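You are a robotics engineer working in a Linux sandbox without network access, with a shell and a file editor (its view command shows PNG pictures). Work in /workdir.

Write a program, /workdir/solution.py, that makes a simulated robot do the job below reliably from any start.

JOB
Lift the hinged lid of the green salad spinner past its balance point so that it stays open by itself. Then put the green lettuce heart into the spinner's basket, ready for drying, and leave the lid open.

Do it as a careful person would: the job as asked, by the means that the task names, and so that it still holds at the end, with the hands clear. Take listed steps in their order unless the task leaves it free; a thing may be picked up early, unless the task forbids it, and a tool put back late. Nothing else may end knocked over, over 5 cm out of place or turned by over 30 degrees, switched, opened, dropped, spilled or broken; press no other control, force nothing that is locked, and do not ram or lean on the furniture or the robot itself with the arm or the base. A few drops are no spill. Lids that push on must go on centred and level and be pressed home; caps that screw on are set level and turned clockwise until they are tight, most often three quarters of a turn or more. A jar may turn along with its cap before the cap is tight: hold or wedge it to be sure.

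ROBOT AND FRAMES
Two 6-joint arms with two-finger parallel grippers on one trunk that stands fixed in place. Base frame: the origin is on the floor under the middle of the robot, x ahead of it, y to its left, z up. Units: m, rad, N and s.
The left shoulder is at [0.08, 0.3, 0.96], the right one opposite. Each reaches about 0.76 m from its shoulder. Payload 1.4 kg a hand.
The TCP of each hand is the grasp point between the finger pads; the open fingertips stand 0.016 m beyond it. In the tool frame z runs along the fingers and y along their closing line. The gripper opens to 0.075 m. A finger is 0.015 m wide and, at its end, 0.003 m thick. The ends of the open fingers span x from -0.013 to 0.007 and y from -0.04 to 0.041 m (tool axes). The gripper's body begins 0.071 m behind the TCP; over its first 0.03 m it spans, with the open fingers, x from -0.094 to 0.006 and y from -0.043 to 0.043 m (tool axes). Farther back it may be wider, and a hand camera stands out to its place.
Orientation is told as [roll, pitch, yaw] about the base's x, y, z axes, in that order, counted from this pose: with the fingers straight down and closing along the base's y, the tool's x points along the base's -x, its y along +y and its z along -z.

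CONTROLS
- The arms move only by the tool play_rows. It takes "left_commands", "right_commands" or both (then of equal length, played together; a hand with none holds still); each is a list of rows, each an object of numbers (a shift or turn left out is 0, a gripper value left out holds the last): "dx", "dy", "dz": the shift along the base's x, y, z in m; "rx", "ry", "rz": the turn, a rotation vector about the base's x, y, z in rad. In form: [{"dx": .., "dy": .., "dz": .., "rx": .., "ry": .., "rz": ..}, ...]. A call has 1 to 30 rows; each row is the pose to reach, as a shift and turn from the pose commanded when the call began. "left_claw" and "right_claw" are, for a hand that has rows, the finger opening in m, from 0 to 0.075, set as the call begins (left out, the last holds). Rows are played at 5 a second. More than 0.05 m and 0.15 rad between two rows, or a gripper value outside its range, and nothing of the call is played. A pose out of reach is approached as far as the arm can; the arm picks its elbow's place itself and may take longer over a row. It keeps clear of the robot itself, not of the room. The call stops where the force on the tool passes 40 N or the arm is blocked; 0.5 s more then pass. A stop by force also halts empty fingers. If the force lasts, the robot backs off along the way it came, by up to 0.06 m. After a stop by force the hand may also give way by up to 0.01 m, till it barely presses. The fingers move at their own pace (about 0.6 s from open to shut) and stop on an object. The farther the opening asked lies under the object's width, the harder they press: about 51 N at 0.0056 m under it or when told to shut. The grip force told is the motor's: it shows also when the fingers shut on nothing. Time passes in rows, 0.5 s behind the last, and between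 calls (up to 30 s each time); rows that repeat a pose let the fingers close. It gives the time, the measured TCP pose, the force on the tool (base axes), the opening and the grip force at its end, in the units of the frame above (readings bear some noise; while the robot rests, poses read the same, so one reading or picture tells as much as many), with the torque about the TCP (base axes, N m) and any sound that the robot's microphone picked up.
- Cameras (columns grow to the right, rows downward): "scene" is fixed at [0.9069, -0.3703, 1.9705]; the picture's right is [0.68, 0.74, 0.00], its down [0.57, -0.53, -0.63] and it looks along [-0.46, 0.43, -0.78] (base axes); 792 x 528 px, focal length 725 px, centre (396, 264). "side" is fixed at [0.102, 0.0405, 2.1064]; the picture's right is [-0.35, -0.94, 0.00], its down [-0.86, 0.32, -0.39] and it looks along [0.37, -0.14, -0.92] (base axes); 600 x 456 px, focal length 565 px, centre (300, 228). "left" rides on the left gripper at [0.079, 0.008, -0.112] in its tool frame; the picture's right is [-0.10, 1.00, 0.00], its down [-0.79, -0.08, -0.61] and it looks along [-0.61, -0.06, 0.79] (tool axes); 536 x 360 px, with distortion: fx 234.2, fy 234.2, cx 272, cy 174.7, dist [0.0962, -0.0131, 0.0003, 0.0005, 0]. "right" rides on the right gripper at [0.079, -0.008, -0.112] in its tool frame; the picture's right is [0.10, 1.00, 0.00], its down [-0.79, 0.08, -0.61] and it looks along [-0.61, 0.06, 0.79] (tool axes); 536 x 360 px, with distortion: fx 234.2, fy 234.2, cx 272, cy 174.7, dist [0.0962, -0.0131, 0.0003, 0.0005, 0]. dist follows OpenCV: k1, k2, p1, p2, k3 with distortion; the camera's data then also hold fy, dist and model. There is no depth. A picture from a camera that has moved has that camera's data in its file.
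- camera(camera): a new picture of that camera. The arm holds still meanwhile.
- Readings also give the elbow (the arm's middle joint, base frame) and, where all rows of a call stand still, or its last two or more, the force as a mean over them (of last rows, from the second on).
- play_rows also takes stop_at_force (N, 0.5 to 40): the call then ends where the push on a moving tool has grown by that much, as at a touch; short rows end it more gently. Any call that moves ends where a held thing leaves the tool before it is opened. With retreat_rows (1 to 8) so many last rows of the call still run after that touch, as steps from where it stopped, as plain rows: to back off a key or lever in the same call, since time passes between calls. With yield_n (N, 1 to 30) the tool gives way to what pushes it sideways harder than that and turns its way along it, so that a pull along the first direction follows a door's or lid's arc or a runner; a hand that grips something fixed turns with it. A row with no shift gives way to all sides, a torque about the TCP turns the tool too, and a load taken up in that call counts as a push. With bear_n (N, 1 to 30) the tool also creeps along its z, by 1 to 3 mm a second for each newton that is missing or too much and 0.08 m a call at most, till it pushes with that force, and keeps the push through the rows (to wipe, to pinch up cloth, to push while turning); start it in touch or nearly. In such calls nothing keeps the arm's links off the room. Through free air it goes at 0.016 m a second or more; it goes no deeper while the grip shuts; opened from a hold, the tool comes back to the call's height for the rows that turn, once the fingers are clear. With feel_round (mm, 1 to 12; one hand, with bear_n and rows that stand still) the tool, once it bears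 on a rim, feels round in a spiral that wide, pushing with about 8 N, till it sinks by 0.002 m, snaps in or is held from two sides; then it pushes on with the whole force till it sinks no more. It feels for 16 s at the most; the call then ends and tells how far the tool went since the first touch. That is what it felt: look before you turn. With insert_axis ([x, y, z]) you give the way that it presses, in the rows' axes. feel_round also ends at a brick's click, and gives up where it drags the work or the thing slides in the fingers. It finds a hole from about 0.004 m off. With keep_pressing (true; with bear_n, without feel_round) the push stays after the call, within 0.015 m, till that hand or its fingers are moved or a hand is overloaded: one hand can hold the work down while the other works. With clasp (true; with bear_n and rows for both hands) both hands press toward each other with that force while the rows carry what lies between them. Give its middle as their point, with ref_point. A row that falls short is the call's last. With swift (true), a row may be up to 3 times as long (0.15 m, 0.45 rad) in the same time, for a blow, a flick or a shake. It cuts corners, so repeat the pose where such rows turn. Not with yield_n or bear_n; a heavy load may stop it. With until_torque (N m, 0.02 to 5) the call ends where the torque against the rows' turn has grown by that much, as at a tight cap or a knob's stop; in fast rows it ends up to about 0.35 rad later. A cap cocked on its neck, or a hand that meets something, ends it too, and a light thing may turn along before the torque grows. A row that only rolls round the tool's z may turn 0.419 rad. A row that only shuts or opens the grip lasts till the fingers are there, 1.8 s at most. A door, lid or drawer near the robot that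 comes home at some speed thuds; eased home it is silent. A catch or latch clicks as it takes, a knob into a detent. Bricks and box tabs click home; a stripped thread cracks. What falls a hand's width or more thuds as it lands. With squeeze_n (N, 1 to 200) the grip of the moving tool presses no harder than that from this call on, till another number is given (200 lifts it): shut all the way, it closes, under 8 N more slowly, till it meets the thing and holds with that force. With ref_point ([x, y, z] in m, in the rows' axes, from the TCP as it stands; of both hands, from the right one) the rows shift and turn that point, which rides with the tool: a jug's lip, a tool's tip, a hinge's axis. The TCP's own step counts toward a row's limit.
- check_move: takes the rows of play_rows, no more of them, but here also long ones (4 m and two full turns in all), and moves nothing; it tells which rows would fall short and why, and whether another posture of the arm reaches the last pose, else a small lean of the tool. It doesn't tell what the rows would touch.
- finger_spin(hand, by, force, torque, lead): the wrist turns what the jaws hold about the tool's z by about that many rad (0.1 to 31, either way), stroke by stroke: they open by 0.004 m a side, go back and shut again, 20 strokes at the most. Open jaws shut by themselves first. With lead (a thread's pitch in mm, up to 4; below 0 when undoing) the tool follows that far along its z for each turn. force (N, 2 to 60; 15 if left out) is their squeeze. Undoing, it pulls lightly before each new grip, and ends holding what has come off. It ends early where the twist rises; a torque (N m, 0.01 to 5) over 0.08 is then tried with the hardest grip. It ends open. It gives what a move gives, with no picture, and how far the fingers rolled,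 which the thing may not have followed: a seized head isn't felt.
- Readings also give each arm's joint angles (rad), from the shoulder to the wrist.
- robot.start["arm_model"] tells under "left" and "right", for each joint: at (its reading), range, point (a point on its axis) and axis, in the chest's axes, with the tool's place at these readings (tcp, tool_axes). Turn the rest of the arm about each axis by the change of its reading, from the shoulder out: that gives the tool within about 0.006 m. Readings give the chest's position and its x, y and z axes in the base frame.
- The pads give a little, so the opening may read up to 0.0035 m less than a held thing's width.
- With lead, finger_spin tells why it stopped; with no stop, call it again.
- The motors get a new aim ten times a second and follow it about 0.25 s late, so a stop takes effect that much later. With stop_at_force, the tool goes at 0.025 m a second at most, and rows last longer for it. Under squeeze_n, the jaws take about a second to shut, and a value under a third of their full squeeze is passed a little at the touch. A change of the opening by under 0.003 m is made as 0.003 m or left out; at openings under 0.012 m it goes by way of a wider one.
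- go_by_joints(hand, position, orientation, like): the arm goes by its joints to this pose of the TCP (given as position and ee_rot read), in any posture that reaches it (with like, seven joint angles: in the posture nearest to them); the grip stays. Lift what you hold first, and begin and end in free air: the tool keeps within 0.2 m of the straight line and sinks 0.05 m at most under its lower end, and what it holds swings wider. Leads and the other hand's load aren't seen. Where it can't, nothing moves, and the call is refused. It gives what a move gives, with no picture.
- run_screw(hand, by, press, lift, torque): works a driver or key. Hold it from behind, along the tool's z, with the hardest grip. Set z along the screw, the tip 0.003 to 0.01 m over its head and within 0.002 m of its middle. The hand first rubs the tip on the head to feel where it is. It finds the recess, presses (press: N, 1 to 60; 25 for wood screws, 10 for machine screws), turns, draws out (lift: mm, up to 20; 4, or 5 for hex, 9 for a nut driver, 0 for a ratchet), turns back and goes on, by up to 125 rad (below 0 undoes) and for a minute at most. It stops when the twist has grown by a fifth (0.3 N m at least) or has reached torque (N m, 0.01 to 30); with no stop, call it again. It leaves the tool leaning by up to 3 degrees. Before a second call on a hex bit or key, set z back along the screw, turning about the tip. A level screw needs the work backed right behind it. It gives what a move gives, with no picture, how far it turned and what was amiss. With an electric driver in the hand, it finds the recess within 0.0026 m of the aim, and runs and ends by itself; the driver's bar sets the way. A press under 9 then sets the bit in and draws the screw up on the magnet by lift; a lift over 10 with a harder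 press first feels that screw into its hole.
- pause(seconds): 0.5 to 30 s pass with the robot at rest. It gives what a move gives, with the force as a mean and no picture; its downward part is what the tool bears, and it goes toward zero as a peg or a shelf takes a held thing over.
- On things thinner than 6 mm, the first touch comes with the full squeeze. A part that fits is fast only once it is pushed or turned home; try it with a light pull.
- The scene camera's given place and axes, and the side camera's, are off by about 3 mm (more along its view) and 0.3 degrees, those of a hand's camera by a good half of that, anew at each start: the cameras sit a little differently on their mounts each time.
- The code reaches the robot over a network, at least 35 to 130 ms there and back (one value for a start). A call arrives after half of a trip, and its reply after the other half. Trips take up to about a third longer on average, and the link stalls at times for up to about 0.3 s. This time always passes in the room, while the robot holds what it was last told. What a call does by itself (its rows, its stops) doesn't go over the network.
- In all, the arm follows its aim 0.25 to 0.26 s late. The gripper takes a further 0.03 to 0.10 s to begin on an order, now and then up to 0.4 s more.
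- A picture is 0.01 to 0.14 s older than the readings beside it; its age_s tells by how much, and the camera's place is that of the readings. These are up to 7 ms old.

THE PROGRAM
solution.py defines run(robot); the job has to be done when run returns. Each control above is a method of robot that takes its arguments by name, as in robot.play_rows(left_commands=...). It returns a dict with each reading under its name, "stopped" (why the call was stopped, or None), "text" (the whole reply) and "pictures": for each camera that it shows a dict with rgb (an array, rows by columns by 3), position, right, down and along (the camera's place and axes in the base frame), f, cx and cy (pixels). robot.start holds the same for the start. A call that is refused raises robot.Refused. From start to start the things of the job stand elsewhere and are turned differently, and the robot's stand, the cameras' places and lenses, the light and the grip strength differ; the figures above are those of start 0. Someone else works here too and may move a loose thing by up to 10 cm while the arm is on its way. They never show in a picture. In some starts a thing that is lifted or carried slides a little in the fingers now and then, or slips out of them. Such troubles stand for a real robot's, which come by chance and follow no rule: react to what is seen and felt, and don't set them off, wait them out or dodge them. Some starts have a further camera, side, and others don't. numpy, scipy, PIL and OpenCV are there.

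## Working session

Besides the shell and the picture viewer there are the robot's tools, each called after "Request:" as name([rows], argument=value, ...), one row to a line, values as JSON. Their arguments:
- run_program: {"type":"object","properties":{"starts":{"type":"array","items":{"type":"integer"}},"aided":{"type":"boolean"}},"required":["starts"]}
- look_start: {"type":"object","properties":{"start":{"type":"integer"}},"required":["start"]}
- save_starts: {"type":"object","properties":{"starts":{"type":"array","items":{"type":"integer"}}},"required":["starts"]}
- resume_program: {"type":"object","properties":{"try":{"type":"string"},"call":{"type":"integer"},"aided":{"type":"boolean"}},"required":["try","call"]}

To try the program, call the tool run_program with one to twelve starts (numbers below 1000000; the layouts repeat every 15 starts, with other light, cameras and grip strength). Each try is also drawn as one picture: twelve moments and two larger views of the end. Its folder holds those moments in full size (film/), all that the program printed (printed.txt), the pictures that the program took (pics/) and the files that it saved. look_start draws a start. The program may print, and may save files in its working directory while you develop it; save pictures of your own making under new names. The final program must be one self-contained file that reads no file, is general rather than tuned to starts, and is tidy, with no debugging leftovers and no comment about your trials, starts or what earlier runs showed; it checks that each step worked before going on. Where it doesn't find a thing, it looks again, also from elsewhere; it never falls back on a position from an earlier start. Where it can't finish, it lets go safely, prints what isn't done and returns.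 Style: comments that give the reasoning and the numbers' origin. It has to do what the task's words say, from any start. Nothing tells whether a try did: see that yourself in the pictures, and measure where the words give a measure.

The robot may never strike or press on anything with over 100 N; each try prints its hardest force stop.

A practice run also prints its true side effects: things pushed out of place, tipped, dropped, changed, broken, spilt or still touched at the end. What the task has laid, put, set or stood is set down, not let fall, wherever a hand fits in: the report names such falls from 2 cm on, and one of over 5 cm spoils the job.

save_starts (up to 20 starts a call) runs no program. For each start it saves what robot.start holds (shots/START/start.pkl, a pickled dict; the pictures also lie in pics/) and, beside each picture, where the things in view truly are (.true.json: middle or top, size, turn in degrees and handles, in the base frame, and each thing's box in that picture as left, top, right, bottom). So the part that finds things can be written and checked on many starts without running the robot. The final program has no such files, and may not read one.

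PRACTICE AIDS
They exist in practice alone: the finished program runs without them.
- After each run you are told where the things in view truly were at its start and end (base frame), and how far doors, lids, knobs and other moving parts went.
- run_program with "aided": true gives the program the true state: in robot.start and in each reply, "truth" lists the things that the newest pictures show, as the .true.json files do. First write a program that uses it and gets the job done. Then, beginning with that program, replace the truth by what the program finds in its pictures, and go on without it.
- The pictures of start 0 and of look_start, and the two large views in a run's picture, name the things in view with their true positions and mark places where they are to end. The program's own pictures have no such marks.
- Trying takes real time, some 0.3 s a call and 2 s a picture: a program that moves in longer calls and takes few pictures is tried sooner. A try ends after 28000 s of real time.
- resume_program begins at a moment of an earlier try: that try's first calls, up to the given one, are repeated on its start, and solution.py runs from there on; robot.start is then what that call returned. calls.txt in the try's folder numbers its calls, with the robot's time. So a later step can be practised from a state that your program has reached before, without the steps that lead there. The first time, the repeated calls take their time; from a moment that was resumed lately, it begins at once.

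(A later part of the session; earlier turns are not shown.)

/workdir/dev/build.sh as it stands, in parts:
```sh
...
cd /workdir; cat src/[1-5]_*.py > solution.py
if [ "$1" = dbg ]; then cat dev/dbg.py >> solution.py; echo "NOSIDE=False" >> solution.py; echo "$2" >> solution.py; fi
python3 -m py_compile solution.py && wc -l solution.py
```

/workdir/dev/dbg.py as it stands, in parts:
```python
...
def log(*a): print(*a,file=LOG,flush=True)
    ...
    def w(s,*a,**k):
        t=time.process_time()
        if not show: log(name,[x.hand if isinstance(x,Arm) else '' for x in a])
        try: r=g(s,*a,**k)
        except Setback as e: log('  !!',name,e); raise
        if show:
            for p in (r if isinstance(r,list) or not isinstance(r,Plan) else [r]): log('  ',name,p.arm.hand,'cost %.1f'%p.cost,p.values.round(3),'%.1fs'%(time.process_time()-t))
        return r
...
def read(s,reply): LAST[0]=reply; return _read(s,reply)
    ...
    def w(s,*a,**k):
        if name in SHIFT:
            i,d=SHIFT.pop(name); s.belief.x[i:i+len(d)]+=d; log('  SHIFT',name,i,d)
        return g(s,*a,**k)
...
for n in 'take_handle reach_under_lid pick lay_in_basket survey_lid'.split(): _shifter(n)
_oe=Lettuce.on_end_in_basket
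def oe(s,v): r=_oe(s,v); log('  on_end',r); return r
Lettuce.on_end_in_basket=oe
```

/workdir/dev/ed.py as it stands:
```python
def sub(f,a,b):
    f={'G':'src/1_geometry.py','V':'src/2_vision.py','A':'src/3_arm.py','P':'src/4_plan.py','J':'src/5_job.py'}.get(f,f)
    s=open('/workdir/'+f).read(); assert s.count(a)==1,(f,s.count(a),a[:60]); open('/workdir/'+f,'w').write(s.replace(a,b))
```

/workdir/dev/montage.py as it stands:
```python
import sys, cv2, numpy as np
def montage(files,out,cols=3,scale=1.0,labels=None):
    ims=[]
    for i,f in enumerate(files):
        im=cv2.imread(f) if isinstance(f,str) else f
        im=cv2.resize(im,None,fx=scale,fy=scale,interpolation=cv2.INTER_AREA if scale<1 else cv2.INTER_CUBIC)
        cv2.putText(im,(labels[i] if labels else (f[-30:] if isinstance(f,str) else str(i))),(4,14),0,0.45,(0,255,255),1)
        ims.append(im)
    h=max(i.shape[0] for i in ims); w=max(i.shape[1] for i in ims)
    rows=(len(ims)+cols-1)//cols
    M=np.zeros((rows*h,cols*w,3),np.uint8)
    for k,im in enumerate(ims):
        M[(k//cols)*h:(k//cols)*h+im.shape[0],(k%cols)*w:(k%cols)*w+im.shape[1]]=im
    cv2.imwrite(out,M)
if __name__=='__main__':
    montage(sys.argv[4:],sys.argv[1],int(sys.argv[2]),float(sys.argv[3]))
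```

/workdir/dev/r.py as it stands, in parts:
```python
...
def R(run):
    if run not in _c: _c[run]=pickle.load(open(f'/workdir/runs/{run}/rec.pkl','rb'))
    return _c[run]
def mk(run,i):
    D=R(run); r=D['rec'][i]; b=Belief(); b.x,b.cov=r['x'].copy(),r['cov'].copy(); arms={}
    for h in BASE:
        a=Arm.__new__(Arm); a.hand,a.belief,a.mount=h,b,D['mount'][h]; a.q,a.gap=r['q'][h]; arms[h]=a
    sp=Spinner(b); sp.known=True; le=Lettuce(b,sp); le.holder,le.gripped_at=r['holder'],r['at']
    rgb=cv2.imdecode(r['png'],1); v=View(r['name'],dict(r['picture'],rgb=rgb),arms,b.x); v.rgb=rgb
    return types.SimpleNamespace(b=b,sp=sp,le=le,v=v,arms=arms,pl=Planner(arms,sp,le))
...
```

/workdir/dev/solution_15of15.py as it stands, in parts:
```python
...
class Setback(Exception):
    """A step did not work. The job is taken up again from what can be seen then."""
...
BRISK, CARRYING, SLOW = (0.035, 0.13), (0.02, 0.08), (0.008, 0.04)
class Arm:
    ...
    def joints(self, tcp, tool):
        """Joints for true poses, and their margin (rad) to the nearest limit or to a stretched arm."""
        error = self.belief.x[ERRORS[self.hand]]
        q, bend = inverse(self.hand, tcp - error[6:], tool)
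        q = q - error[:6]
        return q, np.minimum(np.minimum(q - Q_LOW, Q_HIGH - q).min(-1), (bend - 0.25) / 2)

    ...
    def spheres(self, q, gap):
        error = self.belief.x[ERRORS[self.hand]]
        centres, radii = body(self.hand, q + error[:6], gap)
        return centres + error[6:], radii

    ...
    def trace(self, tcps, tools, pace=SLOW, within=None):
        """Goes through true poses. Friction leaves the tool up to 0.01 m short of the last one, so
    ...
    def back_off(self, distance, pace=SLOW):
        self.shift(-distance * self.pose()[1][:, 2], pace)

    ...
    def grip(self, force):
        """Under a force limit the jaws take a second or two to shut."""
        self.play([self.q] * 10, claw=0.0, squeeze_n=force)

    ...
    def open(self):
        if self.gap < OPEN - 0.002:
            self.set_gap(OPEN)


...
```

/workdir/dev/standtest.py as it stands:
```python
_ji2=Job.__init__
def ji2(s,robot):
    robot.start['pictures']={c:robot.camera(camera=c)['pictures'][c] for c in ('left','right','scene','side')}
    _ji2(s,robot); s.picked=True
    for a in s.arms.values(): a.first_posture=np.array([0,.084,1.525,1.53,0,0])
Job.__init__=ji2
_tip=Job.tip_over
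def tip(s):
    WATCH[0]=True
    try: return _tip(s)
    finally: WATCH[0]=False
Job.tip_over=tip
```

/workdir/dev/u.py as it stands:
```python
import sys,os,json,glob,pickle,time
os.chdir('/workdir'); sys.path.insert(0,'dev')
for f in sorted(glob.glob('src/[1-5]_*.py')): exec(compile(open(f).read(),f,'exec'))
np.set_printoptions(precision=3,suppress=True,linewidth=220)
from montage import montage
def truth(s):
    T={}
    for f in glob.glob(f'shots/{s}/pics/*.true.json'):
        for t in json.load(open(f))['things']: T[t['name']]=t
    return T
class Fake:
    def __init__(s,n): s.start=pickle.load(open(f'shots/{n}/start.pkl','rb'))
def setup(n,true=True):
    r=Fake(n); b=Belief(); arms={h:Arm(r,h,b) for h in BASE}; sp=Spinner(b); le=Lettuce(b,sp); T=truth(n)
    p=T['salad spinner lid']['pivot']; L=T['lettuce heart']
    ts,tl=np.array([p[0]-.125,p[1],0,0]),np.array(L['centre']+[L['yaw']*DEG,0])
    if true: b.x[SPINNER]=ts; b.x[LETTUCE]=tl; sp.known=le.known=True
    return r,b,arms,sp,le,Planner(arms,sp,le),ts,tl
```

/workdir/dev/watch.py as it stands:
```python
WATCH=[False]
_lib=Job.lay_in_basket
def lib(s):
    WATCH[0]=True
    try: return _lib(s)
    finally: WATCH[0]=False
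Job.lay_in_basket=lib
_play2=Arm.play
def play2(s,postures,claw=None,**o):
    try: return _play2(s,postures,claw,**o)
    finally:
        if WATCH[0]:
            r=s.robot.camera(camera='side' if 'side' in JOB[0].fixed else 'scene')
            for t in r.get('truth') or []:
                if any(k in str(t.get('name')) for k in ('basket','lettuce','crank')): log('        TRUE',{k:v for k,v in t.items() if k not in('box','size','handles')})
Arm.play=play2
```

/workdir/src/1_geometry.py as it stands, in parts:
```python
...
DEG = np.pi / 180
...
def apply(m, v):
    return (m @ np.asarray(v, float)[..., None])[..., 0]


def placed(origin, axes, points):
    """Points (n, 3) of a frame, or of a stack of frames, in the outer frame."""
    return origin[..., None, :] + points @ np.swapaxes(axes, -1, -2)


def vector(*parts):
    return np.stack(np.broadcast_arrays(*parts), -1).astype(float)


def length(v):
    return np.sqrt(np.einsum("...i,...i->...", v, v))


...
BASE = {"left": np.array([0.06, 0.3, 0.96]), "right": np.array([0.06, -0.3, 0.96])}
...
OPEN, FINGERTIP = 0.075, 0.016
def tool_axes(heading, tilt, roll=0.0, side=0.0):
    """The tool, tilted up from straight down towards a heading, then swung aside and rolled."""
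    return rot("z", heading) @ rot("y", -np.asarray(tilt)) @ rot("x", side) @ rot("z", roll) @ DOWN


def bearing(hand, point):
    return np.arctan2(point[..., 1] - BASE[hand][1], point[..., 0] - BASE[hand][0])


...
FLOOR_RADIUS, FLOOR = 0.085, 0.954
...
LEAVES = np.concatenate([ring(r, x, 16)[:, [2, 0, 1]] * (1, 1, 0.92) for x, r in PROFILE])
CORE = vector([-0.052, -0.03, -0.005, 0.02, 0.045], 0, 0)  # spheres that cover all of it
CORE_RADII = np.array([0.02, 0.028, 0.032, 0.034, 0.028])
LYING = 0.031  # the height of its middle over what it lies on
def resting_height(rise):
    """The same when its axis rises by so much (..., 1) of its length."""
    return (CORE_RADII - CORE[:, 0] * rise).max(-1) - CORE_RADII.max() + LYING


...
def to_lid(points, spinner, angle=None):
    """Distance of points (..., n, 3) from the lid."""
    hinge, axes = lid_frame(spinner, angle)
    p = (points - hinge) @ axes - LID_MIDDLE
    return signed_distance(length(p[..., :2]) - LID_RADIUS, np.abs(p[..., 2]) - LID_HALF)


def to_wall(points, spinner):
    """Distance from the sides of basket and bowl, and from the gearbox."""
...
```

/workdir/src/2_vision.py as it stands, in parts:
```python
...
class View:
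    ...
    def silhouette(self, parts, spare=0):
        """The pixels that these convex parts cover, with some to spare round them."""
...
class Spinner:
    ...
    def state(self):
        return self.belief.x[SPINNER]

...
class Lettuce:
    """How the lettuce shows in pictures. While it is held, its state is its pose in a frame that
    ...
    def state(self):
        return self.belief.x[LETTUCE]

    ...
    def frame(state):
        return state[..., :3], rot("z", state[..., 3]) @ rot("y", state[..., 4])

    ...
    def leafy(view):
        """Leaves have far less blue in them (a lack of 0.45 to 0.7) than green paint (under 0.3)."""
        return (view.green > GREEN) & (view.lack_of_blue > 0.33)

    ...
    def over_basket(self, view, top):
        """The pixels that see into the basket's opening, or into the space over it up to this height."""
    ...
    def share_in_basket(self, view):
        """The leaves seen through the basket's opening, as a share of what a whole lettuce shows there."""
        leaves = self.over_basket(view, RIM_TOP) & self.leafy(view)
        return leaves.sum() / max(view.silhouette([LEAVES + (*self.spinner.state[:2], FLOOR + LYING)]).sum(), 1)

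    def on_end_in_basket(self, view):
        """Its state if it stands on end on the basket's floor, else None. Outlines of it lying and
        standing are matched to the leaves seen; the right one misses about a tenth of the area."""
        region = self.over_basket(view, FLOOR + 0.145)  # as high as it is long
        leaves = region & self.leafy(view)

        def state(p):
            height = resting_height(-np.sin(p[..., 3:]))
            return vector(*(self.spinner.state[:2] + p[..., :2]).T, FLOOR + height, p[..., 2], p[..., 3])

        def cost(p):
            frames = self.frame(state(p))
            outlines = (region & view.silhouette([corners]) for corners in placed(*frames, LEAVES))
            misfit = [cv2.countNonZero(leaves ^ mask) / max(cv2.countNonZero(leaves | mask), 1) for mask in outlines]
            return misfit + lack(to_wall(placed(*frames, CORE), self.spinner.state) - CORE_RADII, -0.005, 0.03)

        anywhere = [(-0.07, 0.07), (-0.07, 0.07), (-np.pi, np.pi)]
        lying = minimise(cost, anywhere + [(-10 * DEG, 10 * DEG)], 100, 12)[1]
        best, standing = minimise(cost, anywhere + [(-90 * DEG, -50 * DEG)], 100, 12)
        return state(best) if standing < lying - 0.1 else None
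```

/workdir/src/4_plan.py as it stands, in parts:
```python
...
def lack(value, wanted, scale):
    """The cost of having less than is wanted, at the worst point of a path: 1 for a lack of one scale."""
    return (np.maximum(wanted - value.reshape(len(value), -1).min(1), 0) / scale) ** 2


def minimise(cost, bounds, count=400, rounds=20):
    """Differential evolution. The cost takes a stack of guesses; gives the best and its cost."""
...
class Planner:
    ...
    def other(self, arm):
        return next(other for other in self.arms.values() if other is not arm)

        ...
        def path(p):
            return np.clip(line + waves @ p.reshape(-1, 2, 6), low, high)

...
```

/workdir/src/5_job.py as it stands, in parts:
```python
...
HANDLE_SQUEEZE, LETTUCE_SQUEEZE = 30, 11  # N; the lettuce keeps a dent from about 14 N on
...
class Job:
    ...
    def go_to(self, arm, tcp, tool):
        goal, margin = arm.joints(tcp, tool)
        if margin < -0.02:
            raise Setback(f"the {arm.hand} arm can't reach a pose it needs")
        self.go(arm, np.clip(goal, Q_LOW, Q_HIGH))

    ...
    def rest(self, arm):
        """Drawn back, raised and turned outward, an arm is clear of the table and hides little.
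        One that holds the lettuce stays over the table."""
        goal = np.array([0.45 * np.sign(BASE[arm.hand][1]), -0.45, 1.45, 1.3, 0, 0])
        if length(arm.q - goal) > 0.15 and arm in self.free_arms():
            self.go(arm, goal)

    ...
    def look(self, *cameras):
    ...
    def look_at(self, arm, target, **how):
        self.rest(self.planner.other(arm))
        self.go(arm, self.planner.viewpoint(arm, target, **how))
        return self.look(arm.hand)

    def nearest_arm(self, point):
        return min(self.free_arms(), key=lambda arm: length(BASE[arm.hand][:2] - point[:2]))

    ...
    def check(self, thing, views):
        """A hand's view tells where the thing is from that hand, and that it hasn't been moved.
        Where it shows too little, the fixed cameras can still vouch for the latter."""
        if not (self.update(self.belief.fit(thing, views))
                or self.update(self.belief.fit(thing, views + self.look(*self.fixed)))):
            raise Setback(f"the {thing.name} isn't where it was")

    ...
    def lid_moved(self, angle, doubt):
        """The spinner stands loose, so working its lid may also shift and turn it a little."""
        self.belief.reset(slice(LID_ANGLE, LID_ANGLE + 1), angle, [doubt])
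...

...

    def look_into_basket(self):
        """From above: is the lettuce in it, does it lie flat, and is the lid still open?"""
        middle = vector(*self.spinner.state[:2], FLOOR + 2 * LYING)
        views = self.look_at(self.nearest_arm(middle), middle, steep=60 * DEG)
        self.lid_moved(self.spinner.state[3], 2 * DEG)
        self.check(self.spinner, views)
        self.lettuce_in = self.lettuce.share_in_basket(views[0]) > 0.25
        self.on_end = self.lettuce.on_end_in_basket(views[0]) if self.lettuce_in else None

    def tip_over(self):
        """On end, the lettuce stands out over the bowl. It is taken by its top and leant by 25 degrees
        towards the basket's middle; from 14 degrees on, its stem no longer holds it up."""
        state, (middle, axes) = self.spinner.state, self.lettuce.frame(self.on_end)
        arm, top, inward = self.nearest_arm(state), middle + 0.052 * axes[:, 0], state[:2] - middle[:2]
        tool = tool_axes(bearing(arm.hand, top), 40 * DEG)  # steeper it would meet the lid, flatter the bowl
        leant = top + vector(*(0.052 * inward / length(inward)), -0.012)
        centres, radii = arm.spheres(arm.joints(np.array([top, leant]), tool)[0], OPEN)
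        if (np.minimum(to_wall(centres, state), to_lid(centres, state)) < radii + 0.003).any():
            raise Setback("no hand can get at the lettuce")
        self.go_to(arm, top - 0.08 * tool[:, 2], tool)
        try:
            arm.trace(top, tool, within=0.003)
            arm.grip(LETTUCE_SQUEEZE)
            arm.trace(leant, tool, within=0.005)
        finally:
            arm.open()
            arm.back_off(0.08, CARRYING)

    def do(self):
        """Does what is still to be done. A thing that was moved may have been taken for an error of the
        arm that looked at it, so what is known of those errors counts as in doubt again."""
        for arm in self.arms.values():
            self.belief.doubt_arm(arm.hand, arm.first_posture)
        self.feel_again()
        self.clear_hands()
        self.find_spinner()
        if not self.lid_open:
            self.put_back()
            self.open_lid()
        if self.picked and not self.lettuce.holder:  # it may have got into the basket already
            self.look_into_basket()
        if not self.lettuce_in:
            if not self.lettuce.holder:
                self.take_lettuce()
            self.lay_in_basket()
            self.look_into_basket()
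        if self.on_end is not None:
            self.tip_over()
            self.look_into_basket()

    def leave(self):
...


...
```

```bash
cd /workdir/dev && grep on_end ../runs/025_start177/log.txt; cat > f5.py <<'EOF'
from u import *
for n in (12,3,0,6):
    r,b,arms,sp,le,pl,ts,tl=setup(n); b.x[3]=96*DEG; st=sp.state
    for off in ((.047,.009),(.02,.05),(.02,-.05),(-.04,0)):
        mid=vector(st[0]+off[0],st[1]+off[1],1.024); top=mid+(0,0,.052); inw=-np.array(off); leant=top+vector(*(.052*inw/length(inw)),-.012)
        h='right' if st[1]<0 else 'left'; arm=arms[h]; s=''
        for tilt in (30,35,40,45,50,55):
            tool=tool_axes(bearing(h,top),tilt*DEG); q,m=arm.joints(np.array([top-.08*tool[:,2],top,leant]),tool)
            c,rad=arm.spheres(q[1:],OPEN); w=to_wall(c,st)-rad; l=to_lid(c,st)-rad
            s+=' | %d m %.2f %.2f w %.0f(%d) l %.0f'%(tilt,m[0],m[1:].min(),w.min()*1e3,w.min(0).argmin(),l.min()*1e3)
        print(n,off,s)
EOF
python f5.py
```

```text
  on_end [ 0.595 -0.089  1.023 -0.529 -1.505]
  on_end [ 0.594 -0.093  1.023  2.412 -1.548]
  on_end [ 0.594 -0.094  1.023  2.129 -1.518]
  on_end [ 0.593 -0.094  1.023  2.395 -1.533]
  on_end [ 0.593 -0.094  1.023  2.378 -1.537]
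  on_end [ 0.594 -0.092  1.023  1.087 -1.501]
  on_end [ 0.593 -0.095  1.023  2.044 -1.512]
  on_end [ 0.592 -0.096  1.023  2.348 -1.523]
12 (0.047, 0.009)  | 30 m -0.48 -0.42 w 18(36) l 62 | 35 m -0.36 -0.33 w 13(36) l 56 | 40 m -0.25 -0.24 w 12(36) l 49 | 45 m -0.14 -0.16 w 15(36) l 43 | 50 m 0.19 0.10 w 10(36) l 44 | 55 m 0.33 0.24 w 2(36) l 44
12 (0.02, 0.05)  | 30 m -0.45 -0.39 w 12(5) l 74 | 35 m -0.34 -0.30 w 15(5) l 68 | 40 m -0.22 -0.21 w 12(3) l 68 | 45 m -0.03 -0.13 w 12(1) l 62 | 50 m 0.22 0.15 w 6(36) l 68 | 55 m 0.36 0.28 w -6(36) l 68
12 (0.02, -0.05)  | 30 m -0.34 -0.27 w -6(0) l 67 | 35 m -0.23 -0.18 w 0(0) l 61 | 40 m -0.13 0.02 w 10(0) l 60 | 45 m 0.20 0.20 w 10(0) l 68 | 50 m 0.34 0.31 w 8(36) l 76 | 55 m 0.45 0.40 w 7(36) l 79
12 (-0.04, 0)  | 30 m -0.23 -0.27 w 29(1) l 69 | 35 m -0.13 -0.18 w 24(36) l 63 | 40 m 0.18 0.03 w 18(36) l 62 | 45 m 0.32 0.20 w 8(36) l 70 | 50 m 0.43 0.31 w -1(36) l 78 | 55 m 0.53 0.40 w -4(36) l 79
3 (0.047, 0.009)  | 30 m -0.60 -0.55 w -8(9) l 76 | 35 m -0.47 -0.45 w 5(9) l 70 | 40 m -0.35 -0.36 w 17(9) l 63 | 45 m -0.24 -0.27 w 6(36) l 57 | 50 m -0.09 -0.18 w -3(36) l 50 | 55 m 0.21 0.04 w -8(36) l 41
3 (0.02, 0.05)  | 30 m -0.45 -0.39 w -15(1) l 80 | 35 m -0.34 -0.30 w -6(1) l 74 | 40 m -0.22 -0.21 w 0(1) l 68 | 45 m -0.03 -0.13 w 10(1) l 62 | 50 m 0.22 0.15 w 8(36) l 69 | 55 m 0.36 0.28 w 7(36) l 73
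3 (0.02, -0.05)  | 30 m -0.62 -0.58 w -6(8) l 94 | 35 m -0.50 -0.48 w 4(8) l 87 | 40 m -0.38 -0.39 w 13(36) l 81 | 45 m -0.26 -0.30 w -0(36) l 75 | 50 m -0.15 -0.21 w -7(36) l 77 | 55 m 0.17 -0.10 w -1(36) l 65
3 (-0.04, 0)  | 30 m -0.37 -0.42 w 1(4) l 88 | 35 m -0.26 -0.33 w 16(4) l 81 | 40 m -0.15 -0.24 w 20(36) l 75 | 45 m 0.16 -0.16 w 8(36) l 69 | 50 m 0.31 0.10 w -0(36) l 71 | 55 m 0.43 0.24 w -3(36) l 74
0 (0.047, 0.009)  | 30 m -0.52 -0.46 w 7(9) l 67 | 35 m -0.40 -0.37 w 18(9) l 60 | 40 m -0.28 -0.28 w 11(36) l 54 | 45 m -0.17 -0.20 w 7(36) l 48 | 50 m 0.13 -0.01 w 5(36) l 43 | 55 m 0.29 0.19 w -7(36) l 43
0 (0.02, 0.05)  | 30 m -0.39 -0.32 w -7(1) l 73 | 35 m -0.28 -0.23 w -0(1) l 67 | 40 m -0.17 -0.15 w 6(1) l 61 | 45 m 0.13 0.11 w 10(1) l 64 | 50 m 0.29 0.25 w 8(36) l 73 | 55 m 0.41 0.35 w 7(36) l 76
0 (0.02, -0.05)  | 30 m -0.53 -0.47 w 3(8) l 83 | 35 m -0.41 -0.38 w 14(8) l 77 | 40 m -0.29 -0.29 w 8(36) l 71 | 45 m -0.18 -0.21 w 5(36) l 72 | 50 m 0.11 -0.06 w 7(36) l 66 | 55 m 0.28 0.17 w -3(36) l 66
0 (-0.04, 0)  | 30 m -0.29 -0.33 w 17(4) l 78 | 35 m -0.19 -0.25 w 24(36) l 71 | 40 m 0.08 -0.16 w 16(36) l 65 | 45 m 0.26 0.09 w 8(36) l 66 | 50 m 0.38 0.23 w -1(36) l 74 | 55 m 0.48 0.34 w -3(36) l 76
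6 (0.047, 0.009)  | 30 m -0.59 -0.54 w 17(12) l 88 | 35 m -0.46 -0.44 w 17(36) l 81 | 40 m -0.34 -0.35 w 5(36) l 74 | 45 m -0.23 -0.26 w -2(36) l 66 | 50 m -0.03 -0.17 w -0(36) l 58 | 55 m 0.22 0.06 w 3(36) l 47
6 (0.02, 0.05)  | 30 m -0.54 -0.49 w -3(9) l 97 | 35 m -0.42 -0.39 w 6(5) l 90 | 40 m -0.30 -0.30 w 11(5) l 83 | 45 m -0.19 -0.21 w 5(36) l 81 | 50 m 0.09 -0.13 w 4(36) l 73 | 55 m 0.27 0.15 w -8(36) l 71
6 (0.02, -0.05)  | 30 m -0.46 -0.39 w -11(4) l 95 | 35 m -0.34 -0.30 w -6(0) l 87 | 40 m -0.23 -0.22 w -3(0) l 81 | 45 m -0.04 -0.13 w 9(0) l 74 | 50 m 0.22 0.15 w 8(36) l 81 | 55 m 0.35 0.27 w 6(36) l 83
6 (-0.04, 0)  | 30 m -0.31 -0.37 w 14(5) l 93 | 35 m -0.21 -0.28 w 26(36) l 86 | 40 m 0.02 -0.20 w 16(36) l 79 | 45 m 0.23 -0.02 w 7(36) l 74 | 50 m 0.36 0.18 w -2(36) l 83 | 55 m 0.47 0.30 w -5(36) l 83
```

```bash
cd /workdir && python - <<'EOF'
import sys; sys.path.insert(0,'dev')
from ed import sub
s=open('src/5_job.py').read()
a=s.index('    def tip_over(self):'); b=s.index('    def do(self):')
s=s[:a]+'''    def tip_over(self):
        """On end, the lettuce stands out over the bowl and isn't ready for drying."""
        arm = self.nearest_arm(self.spinner.state)
        tcps, tool = self.planner.plan_tipping(arm, self.on_end)
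        self.go_to(arm, tcps[0], tool)
        try:
            arm.trace(tcps[1], tool, within=0.003)
            arm.grip(LETTUCE_SQUEEZE)
            arm.trace(tcps[2], tool, within=0.005)
        finally:
            arm.open()
            arm.back_off(0.08, CARRYING)

'''+s[b:]
open('src/5_job.py','w').write(s)
s=open('src/4_plan.py').read().rstrip('\n')
s+='''

    def plan_tipping(self, arm, on_end):
        """Three places and the tool axes to pinch a standing lettuce by its top, just over the bowl, and
        lean it 25 degrees towards the basket's middle; from 14 degrees on, its stem can't hold it up."""
        state, (middle, axes) = self.spinner.state, self.lettuce.frame(on_end)
        top, inward = middle + 0.052 * axes[:, 0], state[:2] - middle[:2]
        places = np.array([top, top, top + vector(*(0.052 * inward / length(inward)), -0.012)])

        def poses(p):  # p: tilt, side, roll
            tools = tool_axes(bearing(arm.hand, top), p[:, :1], p[:, 2:], p[:, 1:2])
            return places - np.array([[0.08], [0], [0]]) * tools[..., 2], tools

        def cost(p):
            tcps, tools = poses(p)
            q, margin = arm.joints(tcps, tools)
            centres, radii = arm.spheres(q, OPEN)
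            room = np.minimum(to_wall(centres, state), to_lid(centres, state)) - radii
            slope = tools[:, 0, 2, 1]  # of the jaws' closing line
            return lack(margin, 0.1, 0.03) + lack(room, 0.014, 0.004) + (slope / 0.2) ** 2

        values, value = minimise(cost, [(30 * DEG, 75 * DEG), (-45 * DEG, 45 * DEG), (-60 * DEG, 60 * DEG)], 200, 12)
        if value > 12:  # no room left
            raise Setback("no hand can get at the lettuce")
        tcps, tools = poses(values[None])
        return tcps[0], tools[0, 0]


'''
open('src/4_plan.py','w').write(s)
EOF
tail -c 200 dev/src_15of15/4_plan.py | cat -A | tail -4; head -3 src/5_job.py
cd dev; cat > f5.py <<'EOF'
from u import *
for n in (12,3,0,6):
    r,b,arms,sp,le,pl,ts,tl=setup(n); b.x[3]=96*DEG; st=sp.state; s=''
    for off in ((.047,.009),(.02,.05),(.02,-.05),(-.04,0)):
        h='right' if st[1]<0 else 'left'; arm=arms[h]
        try: tcps,tool=pl.plan_tipping(arm,vector(st[0]+off[0],st[1]+off[1],1.024,0,-np.pi/2))
        except Setback as e: s+=' | '+str(e); continue
        q,m=arm.joints(tcps,tool); c,rad=arm.spheres(q,OPEN); w=to_wall(c,st)-rad; l=to_lid(c,st)-rad
        s+=' | m %.2f w %.0f l %.0f slope %.2f'%(m.min(),w.min()*1e3,l.min()*1e3,tool[2,1])
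    print(n,s)
EOF
python f5.py; cd ..; dev/build.sh dbg "$(cat dev/watch.py dev/standtest.py)"
```

```text
  values, value = minimise(cost, bounds, 300, 25)$
                if best is None or value + last.cost < best.cost:$
                    best = Plan(value + last.cost, arm, values)$
        return best$


# ---------------------------------------------------------------- the job
12  | m 0.09 w 11 l 47 slope 0.02 | m 0.09 w 11 l 63 slope -0.18 | m 0.10 w 13 l 57 slope -0.05 | m 0.11 w 15 l 64 slope 0.00
3  | m 0.10 w 7 l 32 slope 0.25 | m 0.09 w 11 l 67 slope 0.10 | m 0.09 w 5 l 61 slope 0.21 | m 0.09 w 12 l 67 slope 0.35
0  | m 0.09 w 12 l 34 slope 0.32 | m 0.10 w 13 l 58 slope 0.06 | m 0.09 w 10 l 61 slope 0.37 | m 0.09 w 12 l 69 slope 0.18
6  | m 0.09 w 12 l 39 slope -0.45 | m 0.10 w 6 l 80 slope 0.10 | m 0.09 w 11 l 74 slope -0.13 | m 0.09 w 12 l 70 slope -0.29
1739 solution.py
```

Request:
resume_program(try="023_start177", call=92, aided=true)

```text
start 177: the program ran to its end; ended at 215 s after 60 calls; force stops 0; side effects: none; picture: runs/026_start177/film.png
truly, at the start (base frame, m): salad spinner lid middle [0.545, -0.1, 1.072], turned to -0.0 degrees (shut 0.0, open 100.0); lettuce heart middle [0.677, 0.113, 0.931], turned 124.0 degrees; felt waxing pad middle [0.499, 0.27, 0.925], turned 97.0 degrees; market tray middle [0.5, -0.6, 0.93], turned 90.0 degrees; comfrey packet middle [0.58, 0.42, 0.909], turned 86.0 degrees; salad spinner crank middle [0.55, -0.295, 0.977], turned to 0.0 degrees (shut 0.0, open 360.0); spinner basket middle [0.55, -0.1, 0.986], turned to 0.0 degrees (shut 0.0, open 360.0)
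truly, at the end (base frame, m): salad spinner lid middle [0.688, -0.102, 1.2], turned to 96.0 degrees (shut 0.0, open 100.0); lettuce heart middle [0.526, -0.085, 1.024], turned 130.0 degrees; salad spinner crank middle [0.547, -0.295, 0.977], turned to -1.5 degrees (shut 0.0, open 360.0); felt waxing pad middle [0.499, 0.27, 0.925], turned 97.0 degrees; market tray middle [0.5, -0.6, 0.93], turned 90.0 degrees; comfrey packet middle [0.58, 0.42, 0.909], turned 86.0 degrees
truly, parts that move: salad spinner lid turns from 0 (shut) to 100 (open) degrees: -0 at the start, -0 to 96 on the way, 96 at the end; salad spinner crank turns from 0 (shut) to 360 (open) degrees: 0 at the start, -1.5 to 0 on the way, -1.5 at the end; spinner basket turns from 0 (shut) to 360 (open) degrees: 0 at the start, 0 to 0 on the way, 0 at the end; spinner basket turns from 0 (shut) to 360 (open) degrees: -5.6 at the start, -6 to -5.6 on the way, -6 at the end; bottle capper lever turns from 0 (shut) to 53 (open) degrees: -0 at the start, -0 to -0 on the way, -0 at the end; soap press lever turns from 0 (shut) to 53 (open) degrees: -0 at the start, -0 to -0 on the way, -0 at the end
The lid stands open.
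The lettuce lies in the basket.
```

```bash
cd /workdir && grep -v -E "crank|basket'|  fit" runs/026_start177/log.txt | sed "s/'name': 'lettuce heart', //" | cut -c1-150; cd dev; cat > f6.py <<'EOF'
from r import *
D=R(sys.argv[1]); ims=[]
for i,r in enumerate(D['rec']):
    if r['name'] in BASE:
        m=mk(sys.argv[1],i); ims.append(m.v.rgb[:,:,::-1])
cv2.imwrite('/tmp/m.png',np.hstack(ims[-3:]))
EOF
python f6.py 026_start177
```

```text
clear_hands []
find_spinner []
look_into_basket []
    play r 11 t 149.6 at [ 0.482 -0.146  1.177] err [-2.4 -2.9  1.2] 0.5deg gap 0.0749 F [-7.1, -1.2, -7.5]  
  share right 0.72
  on_end [ 0.595 -0.089  1.023 -0.529 -1.505]
tip_over []
    play r 16 t 155.0 at [ 0.539 -0.112  1.125] err [ 1.1 -2.2  2.1] 1.1deg gap 0.0749 F [-6.1, -2.8, -3.3]  
        TRUE {'centre': [0.596, -0.091, 1.024], 'yaw': 144.0, 'tilt': 87, 'foot_top_z': [0.952, 1.096]}
    play r 11 t 158.0 at [ 0.597 -0.088  1.076] err [-1.1  2.8  1. ] 0.3deg gap 0.0749 F [-4.7, -1.7, -2.6]  
        TRUE {'centre': [0.597, -0.091, 1.024], 'yaw': 137.0, 'tilt': 87, 'foot_top_z': [0.952, 1.096]}
    play r 1 t 159.0 at [ 0.599 -0.087  1.076] err [1.4 3.1 0.6] 0.5deg gap 0.0749 F [-12.1, -4.9, -6.7]  
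        TRUE {'centre': [0.598, -0.091, 1.024], 'yaw': 136.0, 'tilt': 87, 'foot_top_z': [0.952, 1.096]}
    play r 1 t 159.9 at [ 0.599 -0.089  1.071] err [ 1.3  1.6 -3.9] 0.3deg gap 0.0749 F [-8.2, -2.7, -3.7]  
        TRUE {'centre': [0.598, -0.092, 1.024], 'yaw': 136.0, 'tilt': 87, 'foot_top_z': [0.952, 1.096]}
    play r 1 t 160.9 at [ 0.6   -0.091  1.071] err [ 1.9 -0.5 -3.8] 0.1deg gap 0.0749 F [-1.3, -0.5, -2.0]  
        TRUE {'centre': [0.599, -0.093, 1.024], 'yaw': 143.0, 'tilt': 88, 'foot_top_z': [0.952, 1.096]}
    play r 10 t 164.3 at [ 0.6   -0.092  1.07 ] err [-0.1 -0.8 -0.9] 0.2deg gap 0.0611 F [-0.4, 0.6, 0.5]  
        TRUE {'centre': [0.601, -0.097, 1.024], 'yaw': -94.0, 'tilt': 91, 'foot_top_z': [0.953, 1.096]}
    play r 7 t 166.5 at [ 0.553 -0.109  1.07 ] err [ 5.1 -3.5  6.6] 1.2deg gap 0.0611 F [10.7, 3.4, 5.4]  
        TRUE {'centre': [0.56, -0.115, 1.025], 'yaw': -149.0, 'tilt': 89, 'foot_top_z': [0.95, 1.1]}
    play r 2 t 167.7 at [ 0.551 -0.108  1.069] err [ 2.6 -2.6  6.4] 1.6deg gap 0.0611 F [9.8, 3.9, 5.3]  
        TRUE {'centre': [0.558, -0.115, 1.025], 'yaw': -154.0, 'tilt': 88, 'foot_top_z': [0.949, 1.101]}
    play r 1 t 168.7 at [ 0.549 -0.108  1.069] err [ 1.2 -2.5  5.9] 1.3deg gap 0.0611 F [0.0, -1.0, 1.8]  
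        TRUE {'centre': [0.558, -0.115, 1.025], 'yaw': -155.0, 'tilt': 88, 'foot_top_z': [0.949, 1.101]}
    play r 1 t 169.6 at [ 0.549 -0.107  1.069] err [ 0.8 -1.3  6.2] 1.0deg gap 0.0608 F [-3.2, -2.6, 0.2]  
        TRUE {'centre': [0.557, -0.114, 1.025], 'yaw': -159.0, 'tilt': 87, 'foot_top_z': [0.949, 1.101]}
    play r 4 t 171.4 at [ 0.543 -0.105  1.06 ] err [-6.4  2.2 -9.1] 2.7deg gap 0.0749 F [-2.2, -2.3, 0.9]  
        TRUE {'centre': [0.563, -0.107, 1.024], 'yaw': 131.0, 'tilt': 86, 'foot_top_z': [0.952, 1.097]}
    play r 4 t 173.0 at [ 0.485 -0.121  1.096] err [  0.3   3.5 -13.1] 1.7deg gap 0.0749 F [4.6, 1.4, 2.5]  
        TRUE {'centre': [0.563, -0.109, 1.024], 'yaw': 133.0, 'tilt': 87, 'foot_top_z': [0.952, 1.096]}
look_into_basket []
    play r 11 t 177.2 at [ 0.462 -0.125  1.168] err [-4.2 -1.4  1.8] 0.8deg gap 0.0749 F [-5.6, -4.6, -7.3]  
  share right 0.83
  on_end [ 0.559 -0.109  1.023  2.124 -1.567]
clear_hands []
    play r 19 t 182.3 at [ 0.258 -0.405  1.198] err [-0.9  2.5 -2.4] 1.0deg gap 0.0749 F [0.6, 0.7, 3.7]  
find_spinner []
look_into_basket []
    play r 11 t 186.8 at [ 0.481 -0.147  1.174] err [-4.4 -4.1  0.6] 0.8deg gap 0.0749 F [-8.6, -2.3, -9.0]  
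  share right 0.78
  on_end [ 0.563 -0.108  1.023  1.694 -1.556]
tip_over []
    play r 15 t 191.1 at [ 0.515 -0.14   1.128] err [ 1.7 -0.7 -0.6] 1.3deg gap 0.0749 F [-4.8, -1.4, -3.8]  
        TRUE {'centre': [0.563, -0.108, 1.024], 'yaw': 133.0, 'tilt': 87, 'foot_top_z': [0.952, 1.096]}
    play r 10 t 193.8 at [ 0.563 -0.107  1.079] err [0.2 0.9 4.4] 0.9deg gap 0.0749 F [-2.0, -1.6, -0.3]  
        TRUE {'centre': [0.563, -0.108, 1.024], 'yaw': 133.0, 'tilt': 87, 'foot_top_z': [0.952, 1.096]}
    play r 1 t 194.8 at [ 0.566 -0.106  1.07 ] err [ 2.5  1.2 -4.6] 0.3deg gap 0.0749 F [2.2, 0.3, 2.2]  
        TRUE {'centre': [0.563, -0.108, 1.024], 'yaw': 133.0, 'tilt': 87, 'foot_top_z': [0.952, 1.096]}
    play r 1 t 195.8 at [ 0.565 -0.106  1.07 ] err [ 2.2  1.2 -4.6] 0.3deg gap 0.0749 F [3.1, 0.9, 0.7]  
        TRUE {'centre': [0.563, -0.108, 1.024], 'yaw': 133.0, 'tilt': 87, 'foot_top_z': [0.952, 1.096]}
    play r 10 t 199.7 at [ 0.565 -0.106  1.07 ] err [-0.2  0.3 -0. ] 0.1deg gap 0.0554 F [3.3, 0.8, 0.6]  
        TRUE {'centre': [0.565, -0.111, 1.024], 'yaw': 152.0, 'tilt': 89, 'foot_top_z': [0.953, 1.096]}
    play r 7 t 201.8 at [ 0.523 -0.082  1.07 ] err [ 4.6 -2.3  6.3] 1.6deg gap 0.0554 F [8.6, 2.7, 4.0]  
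        TRUE {'centre': [0.526, -0.087, 1.024], 'yaw': 159.0, 'tilt': 87, 'foot_top_z': [0.951, 1.097]}
    play r 2 t 203.0 at [ 0.522 -0.082  1.069] err [ 3.5 -2.   5.9] 1.6deg gap 0.0554 F [4.9, 0.7, 4.3]  
        TRUE {'centre': [0.525, -0.087, 1.024], 'yaw': 162.0, 'tilt': 87, 'foot_top_z': [0.951, 1.097]}
    play r 4 t 204.8 at [ 0.518 -0.08   1.066] err [-4.3  1.7 -3.5] 1.4deg gap 0.0749 F [2.8, 0.9, 1.2]  
        TRUE {'centre': [0.526, -0.085, 1.024], 'yaw': 130.0, 'tilt': 87, 'foot_top_z': [0.952, 1.096]}
    play r 4 t 206.4 at [ 0.465 -0.107  1.109] err [-3.4  5.2 -9.2] 1.8deg gap 0.0749 F [-0.1, 1.7, -2.3]  
        TRUE {'centre': [0.526, -0.085, 1.024], 'yaw': 130.0, 'tilt': 87, 'foot_top_z': [0.952, 1.096]}
look_into_basket []
    play r 15 t 211.3 at [ 0.483 -0.147  1.179] err [-2.4 -1.4  6.9] 1.1deg gap 0.0749 F [-6.3, 0.3, -5.8]  
  share right 0.97
  on_end None
put_back []
clear_hands []
    play r 11 t 214.6 at [ 0.258 -0.404  1.195] err [-0.6 -0.7 -2.1] 1.1deg gap 0.0749 F [0.5, 1.5, 2.0]  
```

View /tmp/m.png

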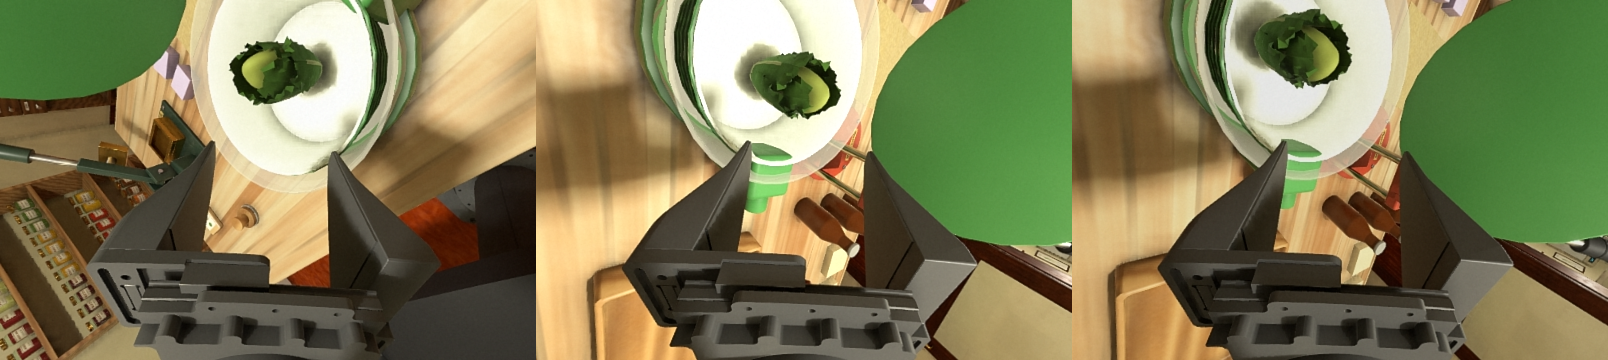

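```bash
cd /workdir && python - <<'EOF'
import sys; sys.path.insert(0,'dev')
from ed import sub
s=open('src/4_plan.py').read()
a=s.index('    def plan_tipping(')
s=s[:a]+'''    def plan_tipping(self, arm, on_end):
        """Poses that come to a standing lettuce, pinch its top just over the bowl, lean it by 35 degrees
        with the top over the basket's middle, and leave. Its stem holds it up to 14 degrees only."""
        state, (middle, axes) = self.spinner.state, self.lettuce.frame(on_end)
        share, back, top = np.array([[0, 0, 0.5, 1, 1]]).T, np.array([[0.08, 0, 0, 0, 0.08]]).T, 0.052
        xy = (middle + top * axes[:, 0])[:2] * (1 - share) + state[:2] * share

        def poses(p):  # p: the tool's tilt, side and roll at the pinch and at the end
            now = p[:, None, :3] * (1 - share) + p[:, None, 3:] * share
            tools = tool_axes(bearing(arm.hand, state), now[..., 0], now[..., 2], now[..., 1])
            rise = apply(tools, axes[:, 0] @ tools[:, :1])[..., 2]
            height = FLOOR + resting_height(rise[..., None]) + top * rise
            return vector(*xy.T, height) - back * tools[..., 2], tools, rise

        def cost(p):
            tcps, tools, rise = poses(p)
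            q, margin = arm.joints(tcps, tools)
            centres, radii = arm.spheres(q, OPEN)
            room = np.minimum(to_wall(centres, state), to_lid(centres, state)) - radii
            slope = tools[:, 0, 2, 1]  # of the jaws' closing line
            return (lack(margin, 0.1, 0.03) + lack(room, 0.014, 0.004) + (slope / 0.2) ** 2
                    + ((rise[:, -1] - np.cos(35 * DEG)) / 0.03) ** 2)

        values, value = minimise(cost, [(30 * DEG, 75 * DEG), (-45 * DEG, 45 * DEG), (-90 * DEG, 90 * DEG)] * 2)
        if value > 12:  # no room left
            raise Setback("no hand can get at the lettuce")
        return [part[0] for part in poses(values[None])[:2]]
'''
open('src/4_plan.py','w').write(s)
s=open('src/5_job.py').read()
a=s.index('    def look_into_basket(self):'); b=s.index('    def do(self):')
s=s[:a]+'''    def look_into_basket(self):
        """From above: is the lettuce in it, and is the lid still open? Whether it lies flat shows only
        together with the other hand's view."""
        middle = vector(*self.spinner.state[:2], FLOOR + 2 * LYING)
        arm = self.nearest_arm(middle)
        views = self.look_at(arm, middle, steep=60 * DEG)
        self.lid_moved(self.spinner.state[3], 2 * DEG)
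        self.check(self.spinner, views)
        self.lettuce_in = self.lettuce.share_in_basket(views[0]) > 0.25
        if self.lettuce_in:
            views += self.look_at(self.planner.other(arm), middle)
            self.check(self.spinner, views[1:])
        self.on_end = self.lettuce.on_end_in_basket(views) if self.lettuce_in else None

    def tip_over(self):
        """On end, the lettuce stands out over the bowl and isn't ready for drying."""
        arm = self.nearest_arm(self.spinner.state)
        self.rest(self.planner.other(arm))
        tcps, tools = self.planner.plan_tipping(arm, self.on_end)
        self.go_to(arm, tcps[0], tools[0])
        self.check(self.spinner, self.look(arm.hand))
        try:
            arm.trace(tcps[1], tools[1], within=0.003)
            arm.grip(LETTUCE_SQUEEZE)
            arm.trace(tcps[2:4], tools[2:4], within=0.005)
        finally:
            arm.open()
            arm.back_off(0.08)

'''+s[b:]
open('src/5_job.py','w').write(s)
s=open('src/2_vision.py').read()
a=s.index('    def on_end_in_basket(')
print(s[a:])
s=s[:a]+'''    def on_end_in_basket(self, views):
        """Its state if it stands on end on the basket's floor, else None. Outlines of it lying and
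        standing are matched to the leaves seen; the right one misses a tenth or two of the area."""
        regions = [self.over_basket(view, FLOOR + 0.145) for view in views]  # as high as it is long
        leaves = [region & self.leafy(view) for region, view in zip(regions, views)]

        def state(p):
            height = resting_height(-np.sin(p[..., 3:]))
            return vector(*(self.spinner.state[:2] + p[..., :2]).T, FLOOR + height, p[..., 2], p[..., 3])

        def misfit(corners):
            pairs = [(region & view.silhouette([corners]), seen) for view, region, seen in zip(views, regions, leaves)]
            return np.mean([cv2.countNonZero(a ^ b) / max(cv2.countNonZero(a | b), 1) for a, b in pairs])

        def cost(p):
            frames = self.frame(state(p))
            room = to_wall(placed(*frames, CORE), self.spinner.state) - CORE_RADII
            return [misfit(corners) for corners in placed(*frames, LEAVES)] + lack(room, -0.005, 0.03)

        anywhere = [(-0.07, 0.07), (-0.07, 0.07), (-np.pi, np.pi)]
        lying = minimise(cost, anywhere + [(-10 * DEG, 10 * DEG)], 100, 12)[1]
        best, standing = minimise(cost, anywhere + [(-90 * DEG, -50 * DEG)], 100, 12)
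        return state(best) if standing < lying - 0.05 else None
'''
open('src/2_vision.py','w').write(s)
s=open('dev/dbg.py').read()
s=s[:s.index('_oe=Lettuce')]+'''_oe=Lettuce.on_end_in_basket
def oe(s,v):
    global minimise
    m=minimise; got=[]
    def mm(*a,**k): r=m(*a,**k); got.append(round(float(r[1]),2)); return r
    minimise=mm
    try: r=_oe(s,v)
    finally: minimise=m
    log('  on_end',r,'lying/standing',got); return r
Lettuce.on_end_in_basket=oe
'''
open('dev/dbg.py','w').write(s)
EOF
cd dev; cat > f5.py <<'EOF'
from u import *
for n in (12,3,0,6):
    r,b,arms,sp,le,pl,ts,tl=setup(n); b.x[3]=96*DEG; st=sp.state; s=''
    for off in ((.047,.009),(.02,.05),(.02,-.05),(-.04,0)):
        h='right' if st[1]<0 else 'left'; arm=arms[h]
        try: tcps,tools=pl.plan_tipping(arm,vector(st[0]+off[0],st[1]+off[1],1.024,0,-np.pi/2))
        except Setback as e: s+=' | '+str(e); continue
        q,m=arm.joints(tcps,tools); c,rad=arm.spheres(q,OPEN); w=to_wall(c,st)-rad; l=to_lid(c,st)-rad
        s+=' | m %.2f w %.0f l %.0f slope %.2f ax %s'%(m.min(),w.min()*1e3,l.min()*1e3,tools[0,2,1],(tools[3]@tools[0][2]).round(1))
    print(n,s)
EOF
python f5.py; cd ..; dev/build.sh dbg "$(cat dev/watch.py dev/standtest.py)"; awk 'length>120' src/*.py
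```

```text
    def on_end_in_basket(self, view):
        """Its state if it stands on end on the basket's floor, else None. Outlines of it lying and
        standing are matched to the leaves seen; the right one misses about a tenth of the area."""
        region = self.over_basket(view, FLOOR + 0.145)  # as high as it is long
        leaves = region & self.leafy(view)

        def state(p):
            height = resting_height(-np.sin(p[..., 3:]))
            return vector(*(self.spinner.state[:2] + p[..., :2]).T, FLOOR + height, p[..., 2], p[..., 3])

        def cost(p):
            frames = self.frame(state(p))
            outlines = (region & view.silhouette([corners]) for corners in placed(*frames, LEAVES))
            misfit = [cv2.countNonZero(leaves ^ mask) / max(cv2.countNonZero(leaves | mask), 1) for mask in outlines]
            return misfit + lack(to_wall(placed(*frames, CORE), self.spinner.state) - CORE_RADII, -0.005, 0.03)

        anywhere = [(-0.07, 0.07), (-0.07, 0.07), (-np.pi, np.pi)]
        lying = minimise(cost, anywhere + [(-10 * DEG, 10 * DEG)], 100, 12)[1]
        best, standing = minimise(cost, anywhere + [(-90 * DEG, -50 * DEG)], 100, 12)
        return state(best) if standing < lying - 0.1 else None

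12  | m 0.09 w 11 l 48 slope 0.03 ax [-0.5  0.3  0.8] | m 0.10 w 13 l 61 slope -0.06 ax [-0.2  0.6  0.8] | m 0.18 w 15 l 63 slope -0.00 ax [0.1 0.6 0.8] | m 0.29 w 21 l 83 slope 0.00 ax [-0.1  0.6  0.8]
3  | m 0.10 w 12 l 32 slope 0.16 ax [-0.4 -0.4  0.8] | m 0.10 w 14 l 64 slope -0.00 ax [-0.1 -0.6  0.8] | m 0.09 w 10 l 61 slope 0.35 ax [-0.3 -0.5  0.8] | m 0.15 w 16 l 78 slope 0.00 ax [0.2 0.5 0.8]
0  | m 0.10 w 13 l 32 slope 0.14 ax [-0.4 -0.4  0.8] | m 0.17 w 14 l 59 slope -0.00 ax [0.5 0.3 0.8] | m 0.10 w 12 l 75 slope -0.19 ax [0.1 0.6 0.8] | m 0.24 w 17 l 83 slope -0.00 ax [0.3 0.5 0.8]
6  | m 0.09 w 10 l 41 slope -0.43 ax [-0.1  0.6  0.8] | m 0.11 w 13 l 72 slope 0.09 ax [ 0.1 -0.6  0.8] | m 0.24 w 14 l 63 slope 0.00 ax [-0.   0.6  0.8] | m 0.30 w 16 l 82 slope -0.00 ax [-0.4  0.4  0.8]
1757 solution.py
```

Request:
resume_program(try="023_start177", call=92, aided=true)

```text
start 177: the program ran to its end; ended at 203 s after 42 calls; force stops 0; side effects: none; picture: runs/027_start177/film.png
truly, at the start (base frame, m): salad spinner lid middle [0.545, -0.1, 1.072], turned to -0.0 degrees (shut 0.0, open 100.0); lettuce heart middle [0.677, 0.113, 0.931], turned 124.0 degrees; felt waxing pad middle [0.499, 0.27, 0.925], turned 97.0 degrees; market tray middle [0.5, -0.6, 0.93], turned 90.0 degrees; comfrey packet middle [0.58, 0.42, 0.909], turned 86.0 degrees; salad spinner crank middle [0.55, -0.295, 0.977], turned to 0.0 degrees (shut 0.0, open 360.0); spinner basket middle [0.55, -0.1, 0.986], turned to 0.0 degrees (shut 0.0, open 360.0)
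truly, at the end (base frame, m): salad spinner lid middle [0.688, -0.101, 1.2], turned to 96.0 degrees (shut 0.0, open 100.0); lettuce heart middle [0.538, -0.08, 0.987], turned -145.0 degrees; felt waxing pad middle [0.499, 0.27, 0.925], turned 97.0 degrees; salad spinner crank middle [0.547, -0.294, 0.977], turned to -1.4 degrees (shut 0.0, open 360.0); comfrey packet middle [0.58, 0.42, 0.909], turned 86.0 degrees; market tray middle [0.5, -0.6, 0.93], turned 90.0 degrees
truly, parts that move: salad spinner lid turns from 0 (shut) to 100 (open) degrees: -0 at the start, -0 to 96 on the way, 96 at the end; salad spinner crank turns from 0 (shut) to 360 (open) degrees: 0 at the start, -1.4 to 0 on the way, -1.4 at the end; spinner basket turns from 0 (shut) to 360 (open) degrees: 0 at the start, 0 to 0 on the way, 0 at the end; spinner basket turns from 0 (shut) to 360 (open) degrees: -5.6 at the start, -5.7 to -5 on the way, -5.7 at the end; bottle capper lever turns from 0 (shut) to 53 (open) degrees: -0 at the start, -0 to -0 on the way, -0 at the end; soap press lever turns from 0 (shut) to 53 (open) degrees: -0 at the start, -0 to -0 on the way, -0 at the end
The lid stands open.
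The lettuce lies in the basket.
```

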